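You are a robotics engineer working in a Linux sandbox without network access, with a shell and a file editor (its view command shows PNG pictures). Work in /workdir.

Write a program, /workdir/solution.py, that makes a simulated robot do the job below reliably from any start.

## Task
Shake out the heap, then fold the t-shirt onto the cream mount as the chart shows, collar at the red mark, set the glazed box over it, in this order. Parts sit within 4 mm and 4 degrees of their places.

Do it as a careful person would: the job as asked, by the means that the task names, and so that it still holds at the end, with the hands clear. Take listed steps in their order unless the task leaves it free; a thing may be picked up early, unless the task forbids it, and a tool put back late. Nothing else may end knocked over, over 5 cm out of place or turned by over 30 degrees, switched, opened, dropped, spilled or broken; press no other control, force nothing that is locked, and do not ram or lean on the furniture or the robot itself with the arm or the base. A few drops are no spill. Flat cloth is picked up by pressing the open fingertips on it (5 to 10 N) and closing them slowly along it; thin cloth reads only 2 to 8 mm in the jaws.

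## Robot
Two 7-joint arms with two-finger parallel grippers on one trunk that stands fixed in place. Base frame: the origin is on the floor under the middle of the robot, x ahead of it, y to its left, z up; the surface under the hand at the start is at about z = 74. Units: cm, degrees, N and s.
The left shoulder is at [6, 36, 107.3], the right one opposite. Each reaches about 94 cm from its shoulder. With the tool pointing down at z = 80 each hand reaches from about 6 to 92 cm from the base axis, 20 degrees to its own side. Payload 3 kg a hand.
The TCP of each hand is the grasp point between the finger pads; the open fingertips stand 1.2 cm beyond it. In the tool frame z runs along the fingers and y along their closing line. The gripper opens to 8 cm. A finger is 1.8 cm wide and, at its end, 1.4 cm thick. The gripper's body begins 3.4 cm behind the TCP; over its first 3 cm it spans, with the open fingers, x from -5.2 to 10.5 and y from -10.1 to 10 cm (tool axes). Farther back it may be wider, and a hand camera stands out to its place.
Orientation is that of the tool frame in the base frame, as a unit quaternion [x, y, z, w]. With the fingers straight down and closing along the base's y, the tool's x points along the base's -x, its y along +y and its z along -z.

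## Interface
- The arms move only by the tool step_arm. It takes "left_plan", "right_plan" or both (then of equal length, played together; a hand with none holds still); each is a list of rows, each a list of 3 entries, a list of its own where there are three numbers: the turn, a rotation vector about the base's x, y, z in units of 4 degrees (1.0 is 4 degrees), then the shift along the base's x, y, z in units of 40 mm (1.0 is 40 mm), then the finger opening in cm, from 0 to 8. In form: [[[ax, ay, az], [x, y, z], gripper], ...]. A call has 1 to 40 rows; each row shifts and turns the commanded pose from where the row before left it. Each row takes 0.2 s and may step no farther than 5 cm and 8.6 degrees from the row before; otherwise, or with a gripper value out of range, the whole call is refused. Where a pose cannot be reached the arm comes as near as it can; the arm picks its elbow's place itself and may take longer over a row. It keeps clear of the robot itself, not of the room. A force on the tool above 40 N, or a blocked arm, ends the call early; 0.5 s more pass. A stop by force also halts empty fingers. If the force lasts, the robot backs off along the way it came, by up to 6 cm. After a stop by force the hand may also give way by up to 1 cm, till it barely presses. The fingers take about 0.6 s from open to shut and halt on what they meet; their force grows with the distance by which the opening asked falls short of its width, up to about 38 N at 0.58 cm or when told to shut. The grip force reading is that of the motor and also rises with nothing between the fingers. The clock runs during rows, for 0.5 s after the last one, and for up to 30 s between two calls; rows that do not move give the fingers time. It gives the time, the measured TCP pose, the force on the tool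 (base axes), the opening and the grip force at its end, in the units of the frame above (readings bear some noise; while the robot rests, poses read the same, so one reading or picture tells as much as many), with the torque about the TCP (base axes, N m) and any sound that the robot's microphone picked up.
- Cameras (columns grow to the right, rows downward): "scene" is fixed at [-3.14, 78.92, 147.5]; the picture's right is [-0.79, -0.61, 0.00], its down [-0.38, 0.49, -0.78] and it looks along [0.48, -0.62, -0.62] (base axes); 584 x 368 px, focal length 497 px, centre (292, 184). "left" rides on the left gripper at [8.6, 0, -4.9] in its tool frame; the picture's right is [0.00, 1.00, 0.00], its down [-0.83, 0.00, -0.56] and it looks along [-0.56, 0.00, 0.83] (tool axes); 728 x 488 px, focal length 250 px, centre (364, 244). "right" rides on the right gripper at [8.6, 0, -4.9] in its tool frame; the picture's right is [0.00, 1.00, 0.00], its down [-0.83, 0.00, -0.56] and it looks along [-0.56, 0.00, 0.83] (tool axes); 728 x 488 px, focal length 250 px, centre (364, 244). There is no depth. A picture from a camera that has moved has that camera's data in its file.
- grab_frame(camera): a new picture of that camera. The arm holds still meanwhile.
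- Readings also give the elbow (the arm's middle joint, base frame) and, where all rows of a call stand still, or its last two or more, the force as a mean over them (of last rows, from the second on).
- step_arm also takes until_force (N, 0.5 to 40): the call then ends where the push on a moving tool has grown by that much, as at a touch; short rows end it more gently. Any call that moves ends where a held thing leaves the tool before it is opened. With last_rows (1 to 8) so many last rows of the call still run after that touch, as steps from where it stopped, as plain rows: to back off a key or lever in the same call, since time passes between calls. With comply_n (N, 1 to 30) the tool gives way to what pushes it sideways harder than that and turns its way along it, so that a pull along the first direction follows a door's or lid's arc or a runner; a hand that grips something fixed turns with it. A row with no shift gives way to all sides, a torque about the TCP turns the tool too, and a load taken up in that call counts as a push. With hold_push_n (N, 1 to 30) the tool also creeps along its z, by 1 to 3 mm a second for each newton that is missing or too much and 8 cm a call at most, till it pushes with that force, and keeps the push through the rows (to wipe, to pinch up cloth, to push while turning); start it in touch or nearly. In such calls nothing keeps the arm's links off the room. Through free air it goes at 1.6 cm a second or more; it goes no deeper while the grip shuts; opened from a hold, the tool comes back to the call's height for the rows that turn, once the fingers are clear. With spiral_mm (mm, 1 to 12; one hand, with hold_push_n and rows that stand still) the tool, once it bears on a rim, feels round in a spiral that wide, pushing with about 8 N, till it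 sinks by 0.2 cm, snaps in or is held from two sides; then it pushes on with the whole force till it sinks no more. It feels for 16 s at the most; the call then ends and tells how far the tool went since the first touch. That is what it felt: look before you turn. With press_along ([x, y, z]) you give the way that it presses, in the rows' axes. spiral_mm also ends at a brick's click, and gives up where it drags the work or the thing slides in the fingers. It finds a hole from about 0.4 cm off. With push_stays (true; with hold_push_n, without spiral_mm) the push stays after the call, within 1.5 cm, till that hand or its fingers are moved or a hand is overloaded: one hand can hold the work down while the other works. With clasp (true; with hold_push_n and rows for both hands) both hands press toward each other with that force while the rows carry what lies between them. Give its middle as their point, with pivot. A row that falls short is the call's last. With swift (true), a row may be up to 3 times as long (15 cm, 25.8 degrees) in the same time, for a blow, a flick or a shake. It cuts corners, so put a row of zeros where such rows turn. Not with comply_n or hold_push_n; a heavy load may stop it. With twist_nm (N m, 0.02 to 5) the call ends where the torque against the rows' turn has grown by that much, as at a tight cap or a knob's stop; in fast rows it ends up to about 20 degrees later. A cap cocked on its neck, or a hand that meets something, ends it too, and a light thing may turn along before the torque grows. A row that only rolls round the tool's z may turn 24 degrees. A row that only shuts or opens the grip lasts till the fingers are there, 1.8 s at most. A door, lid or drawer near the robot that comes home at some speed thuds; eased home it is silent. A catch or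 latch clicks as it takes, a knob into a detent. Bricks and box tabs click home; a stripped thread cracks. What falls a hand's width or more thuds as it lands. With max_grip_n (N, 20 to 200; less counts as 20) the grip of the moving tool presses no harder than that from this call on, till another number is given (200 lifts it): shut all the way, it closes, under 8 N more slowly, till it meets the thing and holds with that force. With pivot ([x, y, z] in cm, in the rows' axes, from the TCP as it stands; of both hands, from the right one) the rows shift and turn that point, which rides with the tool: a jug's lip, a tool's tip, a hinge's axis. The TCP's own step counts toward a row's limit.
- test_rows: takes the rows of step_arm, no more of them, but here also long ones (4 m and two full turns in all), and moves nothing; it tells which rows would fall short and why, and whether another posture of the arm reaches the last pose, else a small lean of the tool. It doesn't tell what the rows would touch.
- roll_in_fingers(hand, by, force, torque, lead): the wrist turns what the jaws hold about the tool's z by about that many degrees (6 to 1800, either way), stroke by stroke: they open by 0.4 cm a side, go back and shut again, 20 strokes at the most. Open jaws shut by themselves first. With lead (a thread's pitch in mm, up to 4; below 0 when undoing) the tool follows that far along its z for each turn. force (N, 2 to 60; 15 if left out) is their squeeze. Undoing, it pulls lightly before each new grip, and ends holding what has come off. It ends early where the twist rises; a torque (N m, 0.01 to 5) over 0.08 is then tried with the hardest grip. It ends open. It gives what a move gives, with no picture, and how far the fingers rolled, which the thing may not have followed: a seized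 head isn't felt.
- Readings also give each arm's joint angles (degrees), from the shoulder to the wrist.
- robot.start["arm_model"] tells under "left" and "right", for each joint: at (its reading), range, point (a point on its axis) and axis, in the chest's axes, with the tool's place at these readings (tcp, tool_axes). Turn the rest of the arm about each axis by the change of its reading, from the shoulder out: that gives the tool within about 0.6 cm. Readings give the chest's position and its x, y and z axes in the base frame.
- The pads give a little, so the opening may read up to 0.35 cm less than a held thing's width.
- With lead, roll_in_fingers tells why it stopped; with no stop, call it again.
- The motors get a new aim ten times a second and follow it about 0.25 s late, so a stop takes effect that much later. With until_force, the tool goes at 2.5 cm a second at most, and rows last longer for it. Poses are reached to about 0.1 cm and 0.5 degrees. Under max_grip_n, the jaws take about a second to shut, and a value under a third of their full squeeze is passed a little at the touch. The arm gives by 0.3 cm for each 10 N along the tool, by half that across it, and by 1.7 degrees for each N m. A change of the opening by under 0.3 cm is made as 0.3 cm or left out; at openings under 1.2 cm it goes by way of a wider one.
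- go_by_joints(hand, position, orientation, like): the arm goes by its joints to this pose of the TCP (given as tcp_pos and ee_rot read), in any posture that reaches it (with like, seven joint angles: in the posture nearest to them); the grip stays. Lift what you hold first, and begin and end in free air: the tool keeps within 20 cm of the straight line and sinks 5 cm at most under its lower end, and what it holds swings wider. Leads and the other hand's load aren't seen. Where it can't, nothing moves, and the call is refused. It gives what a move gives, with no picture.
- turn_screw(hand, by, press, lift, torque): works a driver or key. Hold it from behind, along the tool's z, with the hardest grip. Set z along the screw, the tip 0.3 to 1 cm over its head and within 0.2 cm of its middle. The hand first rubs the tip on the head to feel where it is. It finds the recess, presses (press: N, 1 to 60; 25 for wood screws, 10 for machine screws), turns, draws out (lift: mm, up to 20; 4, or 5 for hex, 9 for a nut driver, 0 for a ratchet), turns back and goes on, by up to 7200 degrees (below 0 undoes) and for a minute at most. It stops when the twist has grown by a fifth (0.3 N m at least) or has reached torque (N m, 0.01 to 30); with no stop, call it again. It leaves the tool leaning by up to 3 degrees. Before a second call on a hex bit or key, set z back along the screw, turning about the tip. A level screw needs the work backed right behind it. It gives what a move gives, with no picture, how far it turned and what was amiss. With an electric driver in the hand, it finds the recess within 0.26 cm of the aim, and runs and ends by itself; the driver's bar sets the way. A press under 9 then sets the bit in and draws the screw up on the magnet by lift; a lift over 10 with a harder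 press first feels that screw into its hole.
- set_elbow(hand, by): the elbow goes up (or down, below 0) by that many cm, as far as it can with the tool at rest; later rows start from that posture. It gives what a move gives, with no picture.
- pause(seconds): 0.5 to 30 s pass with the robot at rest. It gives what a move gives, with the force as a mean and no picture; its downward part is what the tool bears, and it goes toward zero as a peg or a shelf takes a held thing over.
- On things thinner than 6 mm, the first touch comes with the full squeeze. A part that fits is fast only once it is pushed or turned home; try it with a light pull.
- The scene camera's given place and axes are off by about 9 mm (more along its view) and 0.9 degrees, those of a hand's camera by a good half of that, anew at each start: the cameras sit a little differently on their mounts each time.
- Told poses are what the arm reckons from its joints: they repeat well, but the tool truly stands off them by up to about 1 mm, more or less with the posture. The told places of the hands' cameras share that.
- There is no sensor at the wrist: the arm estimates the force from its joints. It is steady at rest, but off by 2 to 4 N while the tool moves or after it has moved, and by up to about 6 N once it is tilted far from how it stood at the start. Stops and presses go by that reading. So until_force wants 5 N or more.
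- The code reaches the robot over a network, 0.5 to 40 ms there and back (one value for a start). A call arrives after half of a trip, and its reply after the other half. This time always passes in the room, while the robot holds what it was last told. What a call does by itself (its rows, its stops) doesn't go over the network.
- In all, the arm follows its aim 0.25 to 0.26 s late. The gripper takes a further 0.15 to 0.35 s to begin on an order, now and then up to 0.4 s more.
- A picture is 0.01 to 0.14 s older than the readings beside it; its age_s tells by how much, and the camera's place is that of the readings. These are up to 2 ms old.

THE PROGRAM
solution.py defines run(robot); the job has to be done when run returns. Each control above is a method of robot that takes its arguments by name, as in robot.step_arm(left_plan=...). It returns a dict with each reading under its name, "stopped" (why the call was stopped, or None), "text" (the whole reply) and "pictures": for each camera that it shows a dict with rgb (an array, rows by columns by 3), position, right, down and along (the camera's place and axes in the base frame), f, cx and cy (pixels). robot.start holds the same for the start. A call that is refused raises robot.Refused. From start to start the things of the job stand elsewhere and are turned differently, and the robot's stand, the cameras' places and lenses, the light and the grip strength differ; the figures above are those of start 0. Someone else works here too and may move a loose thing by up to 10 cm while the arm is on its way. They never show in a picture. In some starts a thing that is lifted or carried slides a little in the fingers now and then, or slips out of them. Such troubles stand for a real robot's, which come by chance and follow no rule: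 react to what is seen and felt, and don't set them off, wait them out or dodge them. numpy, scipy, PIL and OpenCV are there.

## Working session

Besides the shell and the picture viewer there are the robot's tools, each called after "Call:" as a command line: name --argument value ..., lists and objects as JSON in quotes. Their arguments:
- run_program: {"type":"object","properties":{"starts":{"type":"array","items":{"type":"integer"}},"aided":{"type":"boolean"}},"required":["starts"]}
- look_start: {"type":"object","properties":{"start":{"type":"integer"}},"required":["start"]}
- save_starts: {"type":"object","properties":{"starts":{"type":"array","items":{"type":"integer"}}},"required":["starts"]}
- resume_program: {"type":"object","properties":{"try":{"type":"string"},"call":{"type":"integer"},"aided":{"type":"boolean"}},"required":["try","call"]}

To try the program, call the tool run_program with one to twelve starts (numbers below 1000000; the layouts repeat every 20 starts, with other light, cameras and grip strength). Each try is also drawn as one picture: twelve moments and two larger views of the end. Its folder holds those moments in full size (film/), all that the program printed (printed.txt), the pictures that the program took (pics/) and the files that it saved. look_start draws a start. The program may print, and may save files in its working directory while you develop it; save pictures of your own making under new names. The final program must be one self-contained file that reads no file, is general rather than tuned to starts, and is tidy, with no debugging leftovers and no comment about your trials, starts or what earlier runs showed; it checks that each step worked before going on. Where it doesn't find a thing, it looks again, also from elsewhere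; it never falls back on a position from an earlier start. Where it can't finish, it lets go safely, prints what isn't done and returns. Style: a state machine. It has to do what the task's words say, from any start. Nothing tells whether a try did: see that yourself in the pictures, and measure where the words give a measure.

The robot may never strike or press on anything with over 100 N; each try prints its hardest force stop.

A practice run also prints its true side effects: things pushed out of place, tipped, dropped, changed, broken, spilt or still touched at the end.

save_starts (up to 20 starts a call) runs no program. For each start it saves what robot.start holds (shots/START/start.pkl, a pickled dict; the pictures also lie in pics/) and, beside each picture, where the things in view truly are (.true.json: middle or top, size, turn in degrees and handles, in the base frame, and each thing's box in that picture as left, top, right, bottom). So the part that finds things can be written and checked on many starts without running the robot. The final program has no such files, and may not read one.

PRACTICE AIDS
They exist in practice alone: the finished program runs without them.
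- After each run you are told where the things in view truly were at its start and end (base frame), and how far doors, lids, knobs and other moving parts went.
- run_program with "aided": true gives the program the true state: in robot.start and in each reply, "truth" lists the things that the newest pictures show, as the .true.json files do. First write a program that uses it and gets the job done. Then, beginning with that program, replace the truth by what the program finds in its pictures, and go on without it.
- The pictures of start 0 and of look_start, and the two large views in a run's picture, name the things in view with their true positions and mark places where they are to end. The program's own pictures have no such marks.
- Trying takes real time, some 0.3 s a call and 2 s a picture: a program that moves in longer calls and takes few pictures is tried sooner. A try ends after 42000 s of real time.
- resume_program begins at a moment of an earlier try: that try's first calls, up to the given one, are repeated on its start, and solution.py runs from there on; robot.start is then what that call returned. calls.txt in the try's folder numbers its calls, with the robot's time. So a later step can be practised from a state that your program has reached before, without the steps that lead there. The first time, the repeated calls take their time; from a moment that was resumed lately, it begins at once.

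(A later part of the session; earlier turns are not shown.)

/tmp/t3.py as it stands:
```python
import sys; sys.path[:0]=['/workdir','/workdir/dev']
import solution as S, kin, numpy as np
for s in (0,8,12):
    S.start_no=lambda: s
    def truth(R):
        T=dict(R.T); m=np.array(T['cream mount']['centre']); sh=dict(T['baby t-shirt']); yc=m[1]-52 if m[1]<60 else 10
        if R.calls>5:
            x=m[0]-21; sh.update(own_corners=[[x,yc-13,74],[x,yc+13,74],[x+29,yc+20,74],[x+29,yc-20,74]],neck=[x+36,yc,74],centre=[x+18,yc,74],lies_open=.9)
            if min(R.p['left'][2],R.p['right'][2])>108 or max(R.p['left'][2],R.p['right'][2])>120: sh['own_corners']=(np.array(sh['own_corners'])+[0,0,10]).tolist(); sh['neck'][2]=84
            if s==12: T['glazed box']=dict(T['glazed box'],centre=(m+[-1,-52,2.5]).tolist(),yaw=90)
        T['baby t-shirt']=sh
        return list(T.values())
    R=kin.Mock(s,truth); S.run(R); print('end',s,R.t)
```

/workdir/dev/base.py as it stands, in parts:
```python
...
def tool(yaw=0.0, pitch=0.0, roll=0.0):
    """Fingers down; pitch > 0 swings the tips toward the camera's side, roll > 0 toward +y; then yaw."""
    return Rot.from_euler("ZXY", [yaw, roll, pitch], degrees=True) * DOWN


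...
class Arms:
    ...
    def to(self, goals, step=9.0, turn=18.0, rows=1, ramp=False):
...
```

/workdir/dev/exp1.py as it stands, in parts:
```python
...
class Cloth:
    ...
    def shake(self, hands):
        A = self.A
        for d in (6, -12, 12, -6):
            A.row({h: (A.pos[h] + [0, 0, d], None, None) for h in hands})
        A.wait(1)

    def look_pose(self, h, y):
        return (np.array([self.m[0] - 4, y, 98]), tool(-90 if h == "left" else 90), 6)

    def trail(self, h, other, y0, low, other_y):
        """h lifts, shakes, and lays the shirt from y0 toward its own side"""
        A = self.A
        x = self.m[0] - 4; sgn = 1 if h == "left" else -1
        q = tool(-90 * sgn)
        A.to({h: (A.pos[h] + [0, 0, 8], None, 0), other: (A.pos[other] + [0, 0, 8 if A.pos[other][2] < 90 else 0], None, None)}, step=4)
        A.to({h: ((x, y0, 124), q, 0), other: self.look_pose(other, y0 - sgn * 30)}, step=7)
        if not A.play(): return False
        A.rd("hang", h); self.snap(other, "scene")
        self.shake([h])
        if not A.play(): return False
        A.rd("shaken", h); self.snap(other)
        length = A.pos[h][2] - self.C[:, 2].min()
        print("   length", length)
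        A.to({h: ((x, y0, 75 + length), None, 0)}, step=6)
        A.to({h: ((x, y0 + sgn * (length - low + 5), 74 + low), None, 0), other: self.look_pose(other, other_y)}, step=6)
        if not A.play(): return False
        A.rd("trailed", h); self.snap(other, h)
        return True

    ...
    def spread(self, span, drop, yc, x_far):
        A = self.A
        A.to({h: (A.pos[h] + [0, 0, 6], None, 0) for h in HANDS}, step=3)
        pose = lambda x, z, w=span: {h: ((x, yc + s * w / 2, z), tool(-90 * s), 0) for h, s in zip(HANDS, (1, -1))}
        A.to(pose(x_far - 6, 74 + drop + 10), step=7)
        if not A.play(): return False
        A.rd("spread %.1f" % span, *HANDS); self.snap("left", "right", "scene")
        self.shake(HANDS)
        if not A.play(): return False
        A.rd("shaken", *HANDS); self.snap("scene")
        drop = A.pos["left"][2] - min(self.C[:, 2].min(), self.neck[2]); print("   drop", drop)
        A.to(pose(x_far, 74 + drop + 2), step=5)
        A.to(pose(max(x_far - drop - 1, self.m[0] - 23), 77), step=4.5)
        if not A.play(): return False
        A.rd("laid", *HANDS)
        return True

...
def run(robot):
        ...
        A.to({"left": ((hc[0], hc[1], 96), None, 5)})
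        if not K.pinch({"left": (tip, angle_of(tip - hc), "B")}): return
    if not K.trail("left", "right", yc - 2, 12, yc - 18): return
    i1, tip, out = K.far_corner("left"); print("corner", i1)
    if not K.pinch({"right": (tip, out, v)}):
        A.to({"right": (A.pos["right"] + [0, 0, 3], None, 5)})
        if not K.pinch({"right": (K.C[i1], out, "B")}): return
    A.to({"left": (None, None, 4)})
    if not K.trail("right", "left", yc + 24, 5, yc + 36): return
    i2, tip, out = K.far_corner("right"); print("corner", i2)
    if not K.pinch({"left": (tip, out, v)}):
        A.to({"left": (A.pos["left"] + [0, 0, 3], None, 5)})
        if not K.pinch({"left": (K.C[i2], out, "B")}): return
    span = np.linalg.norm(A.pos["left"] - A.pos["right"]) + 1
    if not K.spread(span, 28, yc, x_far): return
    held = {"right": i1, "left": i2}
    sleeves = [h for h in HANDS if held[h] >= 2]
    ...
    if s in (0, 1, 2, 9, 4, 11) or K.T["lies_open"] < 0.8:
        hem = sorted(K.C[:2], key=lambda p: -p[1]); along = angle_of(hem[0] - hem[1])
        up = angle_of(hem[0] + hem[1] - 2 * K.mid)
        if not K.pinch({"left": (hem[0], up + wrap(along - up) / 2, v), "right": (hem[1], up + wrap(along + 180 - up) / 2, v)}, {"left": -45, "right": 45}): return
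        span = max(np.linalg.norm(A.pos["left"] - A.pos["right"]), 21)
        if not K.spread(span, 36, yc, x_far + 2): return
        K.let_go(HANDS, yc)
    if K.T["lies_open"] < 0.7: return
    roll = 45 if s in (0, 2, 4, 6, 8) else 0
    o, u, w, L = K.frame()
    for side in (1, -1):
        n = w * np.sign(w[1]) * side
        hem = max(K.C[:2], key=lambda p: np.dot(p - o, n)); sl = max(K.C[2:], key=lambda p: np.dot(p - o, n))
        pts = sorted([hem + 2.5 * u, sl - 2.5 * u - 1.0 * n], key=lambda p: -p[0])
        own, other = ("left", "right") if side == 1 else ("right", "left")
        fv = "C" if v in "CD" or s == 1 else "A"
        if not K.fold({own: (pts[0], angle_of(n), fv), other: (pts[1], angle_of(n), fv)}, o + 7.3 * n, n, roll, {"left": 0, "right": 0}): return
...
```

```bash
cd /workdir && python3 - <<'EOF'
s=open('dev/exp1.py').read()
s=s.replace('A.to({h: ((x, y0, 124), q, 0), other: self.look_pose(other, y0 - sgn * 30)}, step=7)','A.to({h: ((x, y0, 123), tool(-90 * sgn, -35), 0), other: self.look_pose(other, y0 - sgn * 30)}, step=7)')
s=s.replace('for d in (6, -12, 12, -6):','for d in (5, -10, 10, -5):')
s=s.replace('A.to({h: ((x, y0 + sgn * (length - low + 5), 74 + low), None, 0)','A.to({h: ((x, y0 + sgn * (length - low + 4), 74 + low), q, 0)')
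s=s.replace('K.trail("right", "left", yc + 24, 5, yc + 36)','K.trail("right", "left", yc + 18, 5, yc + 32)')
s=s.replace('self.m[0] - 23), 77)','self.m[0] - 21.5), 77)')
s=s.replace('roll = 45 if s in (0, 2, 4, 6, 8) else 0','roll = 35 if s in (0, 2, 4, 6, 1) else 0')
open('dev/exp1.py','w').write(s)
EOF
cat dev/base.py dev/exp1.py > solution.py; python3 /tmp/t3.py | grep -v corners | cut -c1-150 | grep -E "miss|end|Error|t=.*(heap|lowered)"
```

```text
t=14.9 heap | l [45.0, 25.0, 77.5] F [0, 0, 0] gap 0.40 grip 0
      IK miss left [26.  26.7 80.5] 1.1 3 [ -89.   -7.  140.  173.  102.    3. -140.]
      IK miss left [30.  24.6 91.3] 1.8 7 [ -64.    9.   96.  150.  161.  -32. -192.]
      IK miss left [32.  23.6 95. ] 3.4 15 [ -81.   10.  113.  148.  162.  -33. -179.]
      IK miss left [34.  22.6 98.7] 4.8 22 [ -90.   13.  121.  146.  163.  -33. -165.]
      IK miss left [ 36.   21.5 102.3] 6.0 30 [ -93.   16.  124.  144.  163.  -33. -150.]
      IK miss left [ 38.   20.5 106. ] 6.8 36 [ -93.   20.  124.  140.  163.  -33. -134.]
      IK miss left [33.6 19.6 98.7] 4.5 22 [ -79.   15.  115.  145.  163.  -33. -145.]
      IK miss left [29.2 18.7 91.3] 1.5 8 [ -42.   13.   84.  145.  161.  -33. -152.]
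      IK miss left [32.3 17.7 92.9] 1.4 6 [ -51.    9.   92.  144.  161.  -32. -181.]
      IK miss left [36.  17.7 98.3] 2.6 13 [ -84.   10.  121.  141.  162.  -32. -193.]
      IK miss left [ 39.8  17.7 103.8] 3.6 20 [-103.   11.  138.  137.  162.  -33. -203.]
      IK miss left [ 43.5  17.7 109.2] 4.5 27 [-111.   13.  145.  132.  160.  -33. -207.]
      IK miss left [ 47.3  17.7 114.6] 5.3 35 [-109.   14.  144.  127.  154.  -33. -208.]
      IK miss left [ 51.   17.7 120. ] 6.0 42 [-104.   16.  141.  122.  146.  -33. -208.]
      IK miss left [ 51.   17.7 125. ] 6.6 47 [-112.   18.  148.  120.  147.  -33. -208.]
      IK miss left [ 51.   17.7 115. ] 5.3 37 [ -92.   14.  128.  123.  146.  -33. -208.]
      IK miss left [ 51.   17.7 125. ] 6.6 47 [-112.   18.  148.  120.  147.  -33. -208.]
      IK miss left [ 51.   17.7 120. ] 6.0 42 [-104.   16.  141.  122.  146.  -33. -208.]
      IK miss left [ 51.   17.7 120. ] 6.0 42 [-104.   16.  141.  122.  146.  -33. -208.]
      IK miss left [ 54.   17.7 116. ] 5.4 39 [ -81.   13.  116.  119.  144.  -33. -208.]
      IK miss left [ 57.   17.7 112. ] 4.9 36 [ -52.   13.   86.  116.  142.  -33. -208.]
      IK miss left [ 53.9  17.7 108.8] 4.5 31 [ -55.   13.   89.  121.  143.  -33. -208.]
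      IK miss left [ 50.7  17.7 105.6] 4.0 27 [ -55.   13.   90.  125.  145.  -33. -208.]
      IK miss left [ 47.6  17.7 102.5] 3.4 23 [ -52.   14.   88.  128.  146.  -33. -208.]
      IK miss left [44.5 17.7 99.3] 2.8 19 [ -47.   15.   85.  131.  147.  -33. -207.]
      IK miss left [41.3 17.7 96.1] 2.2 14 [ -41.   15.   79.  134.  148.  -33. -207.]
      IK miss left [38.2 17.7 92.9] 1.6 9 [ -33.   16.   72.  136.  150.  -33. -206.]
      IK miss left [35.  17.7 89.7] 0.7 4 [ -23.   16.   65.  139.  151.  -33. -205.]
      IK miss left [27.7 18.7 91.3] 1.9 8 [ -45.   11.   90.  148.  161.  -32. -180.]
      IK miss left [30.3 19.1 95. ] 3.4 15 [ -67.   12.  107.  147.  162.  -33. -170.]
      IK miss left [32.8 19.6 98.7] 4.7 22 [ -81.   14.  118.  146.  163.  -33. -159.]
      IK miss left [ 35.4  20.  102.3] 5.9 29 [ -89.   17.  123.  143.  163.  -33. -147.]
      IK miss left [ 38.   20.5 106. ] 6.8 36 [ -93.   20.  124.  140.  163.  -33. -134.]
      IK miss left [ 40.9  21.4 100.5] 4.8 27 [ -71.   14.   99.  137.  163.  -33. -139.]
      IK miss left [43.8 22.3 95. ] 3.0 19 [ -33.   15.   58.  130.  162.  -33. -142.]
      IK miss left [46.6 23.1 89.5] 1.5 12 [ -10.   22.   33.  123.  161.  -33. -144.]
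      IK miss left [49.5 24.  84. ] 0.6 5 [  -1.   31.   22.  116.  159.  -33. -145.]
      IK miss left [49.5 24.  80.8] 0.4 3 [   1.   35.   20.  114.  158.  -32. -144.]
      IK miss left [49.5 23.5 79.2] 0.4 3 [   9.   37.   14.  112.  158.  -32. -141.]
      IK miss left [49.5 22.1 82.1] 0.9 6 [  17.   32.    7.  114.  160.  -32. -140.]
      IK miss left [49.5 19.8 84.5] 1.4 10 [  27.   30.    1.  115.  161.  -32. -137.]
      IK miss left [49.5 17.  85.8] 1.8 13 [  36.   29.   -5.  114.  161.  -32. -134.]
      IK miss left [49.5 13.8 86.2] 2.3 16 [  45.   31.  -10.  112.  161.  -32. -131.]
      IK miss left [49.5 10.6 85.8] 2.7 19 [  51.   33.  -13.  110.  162.  -33. -128.]
      IK miss left [49.5  7.8 84.7] 3.0 22 [  56.   37.  -15.  107.  162.  -33. -125.]
      IK miss left [49.5  5.5 82.9] 3.3 25 [  59.   41.  -17.  103.  162.  -33. -123.]
      IK miss left [49.5  4.1 80.6] 3.6 27 [  61.   46.  -18.  100.  162.  -33. -121.]
      IK miss left [49.5  3.6 78.1] 3.7 28 [  63.   50.  -19.   98.  162.  -33. -120.]
      IK miss left [49.5  3.6 78.1] 3.7 28 [  63.   50.  -19.   98.  162.  -33. -120.]
      IK miss left [49.5  3.6 81.6] 3.9 29 [  65.   46.  -21.  101.  162.  -33. -121.]
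      IK miss left [49.5  3.6 85.1] 4.1 31 [  67.   42.  -24.  103.  162.  -33. -122.]
      IK miss left [46.6  7.8 90.3] 4.0 29 [  59.   28.  -17.  114.  162.  -33. -126.]
      IK miss left [43.8 12.1 95.5] 4.4 29 [  39.   14.   -0.  124.  163.  -33. -129.]
      IK miss left [ 40.9  16.3 100.8] 5.2 31 [ -47.    8.   82.  133.  163.  -33. -132.]
      IK miss left [ 38.   20.5 106. ] 6.8 36 [ -93.   20.  124.  140.  163.  -33. -134.]
      IK miss left [ 34.9  14.1 100.5] 4.7 25 [ -64.   18.  106.  139.  163.  -33. -124.]
      IK miss left [31.8  7.8 95. ] 2.6 16 [ -21.   18.   73.  133.  162.  -33. -115.]
      IK miss left [28.6  1.4 89.5] 1.2 9 [  20.   22.   42.  125.  161.  -33. -106.]
      IK miss left [25.5 -5.  84. ] 0.6 5 [ 48.  31.  22. 115. 159. -33. -96.]
      IK miss left [25.5 -5.  80.8] 0.4 3 [ 50.  35.  20. 113. 158. -32. -95.]
end 0 84.90000000000052
t=13.9 heap | l [55.1, 35.0, 77.5] F [0, 0, 0] gap 0.40 grip 0
end 8 70.70000000000036
t=6.4 heap away
t=37.3 lowered | l [49.0, 68.85, 82.05] F [0, 0, 0] gap 0.40 grip 0
end 12 39.000000000000014
```

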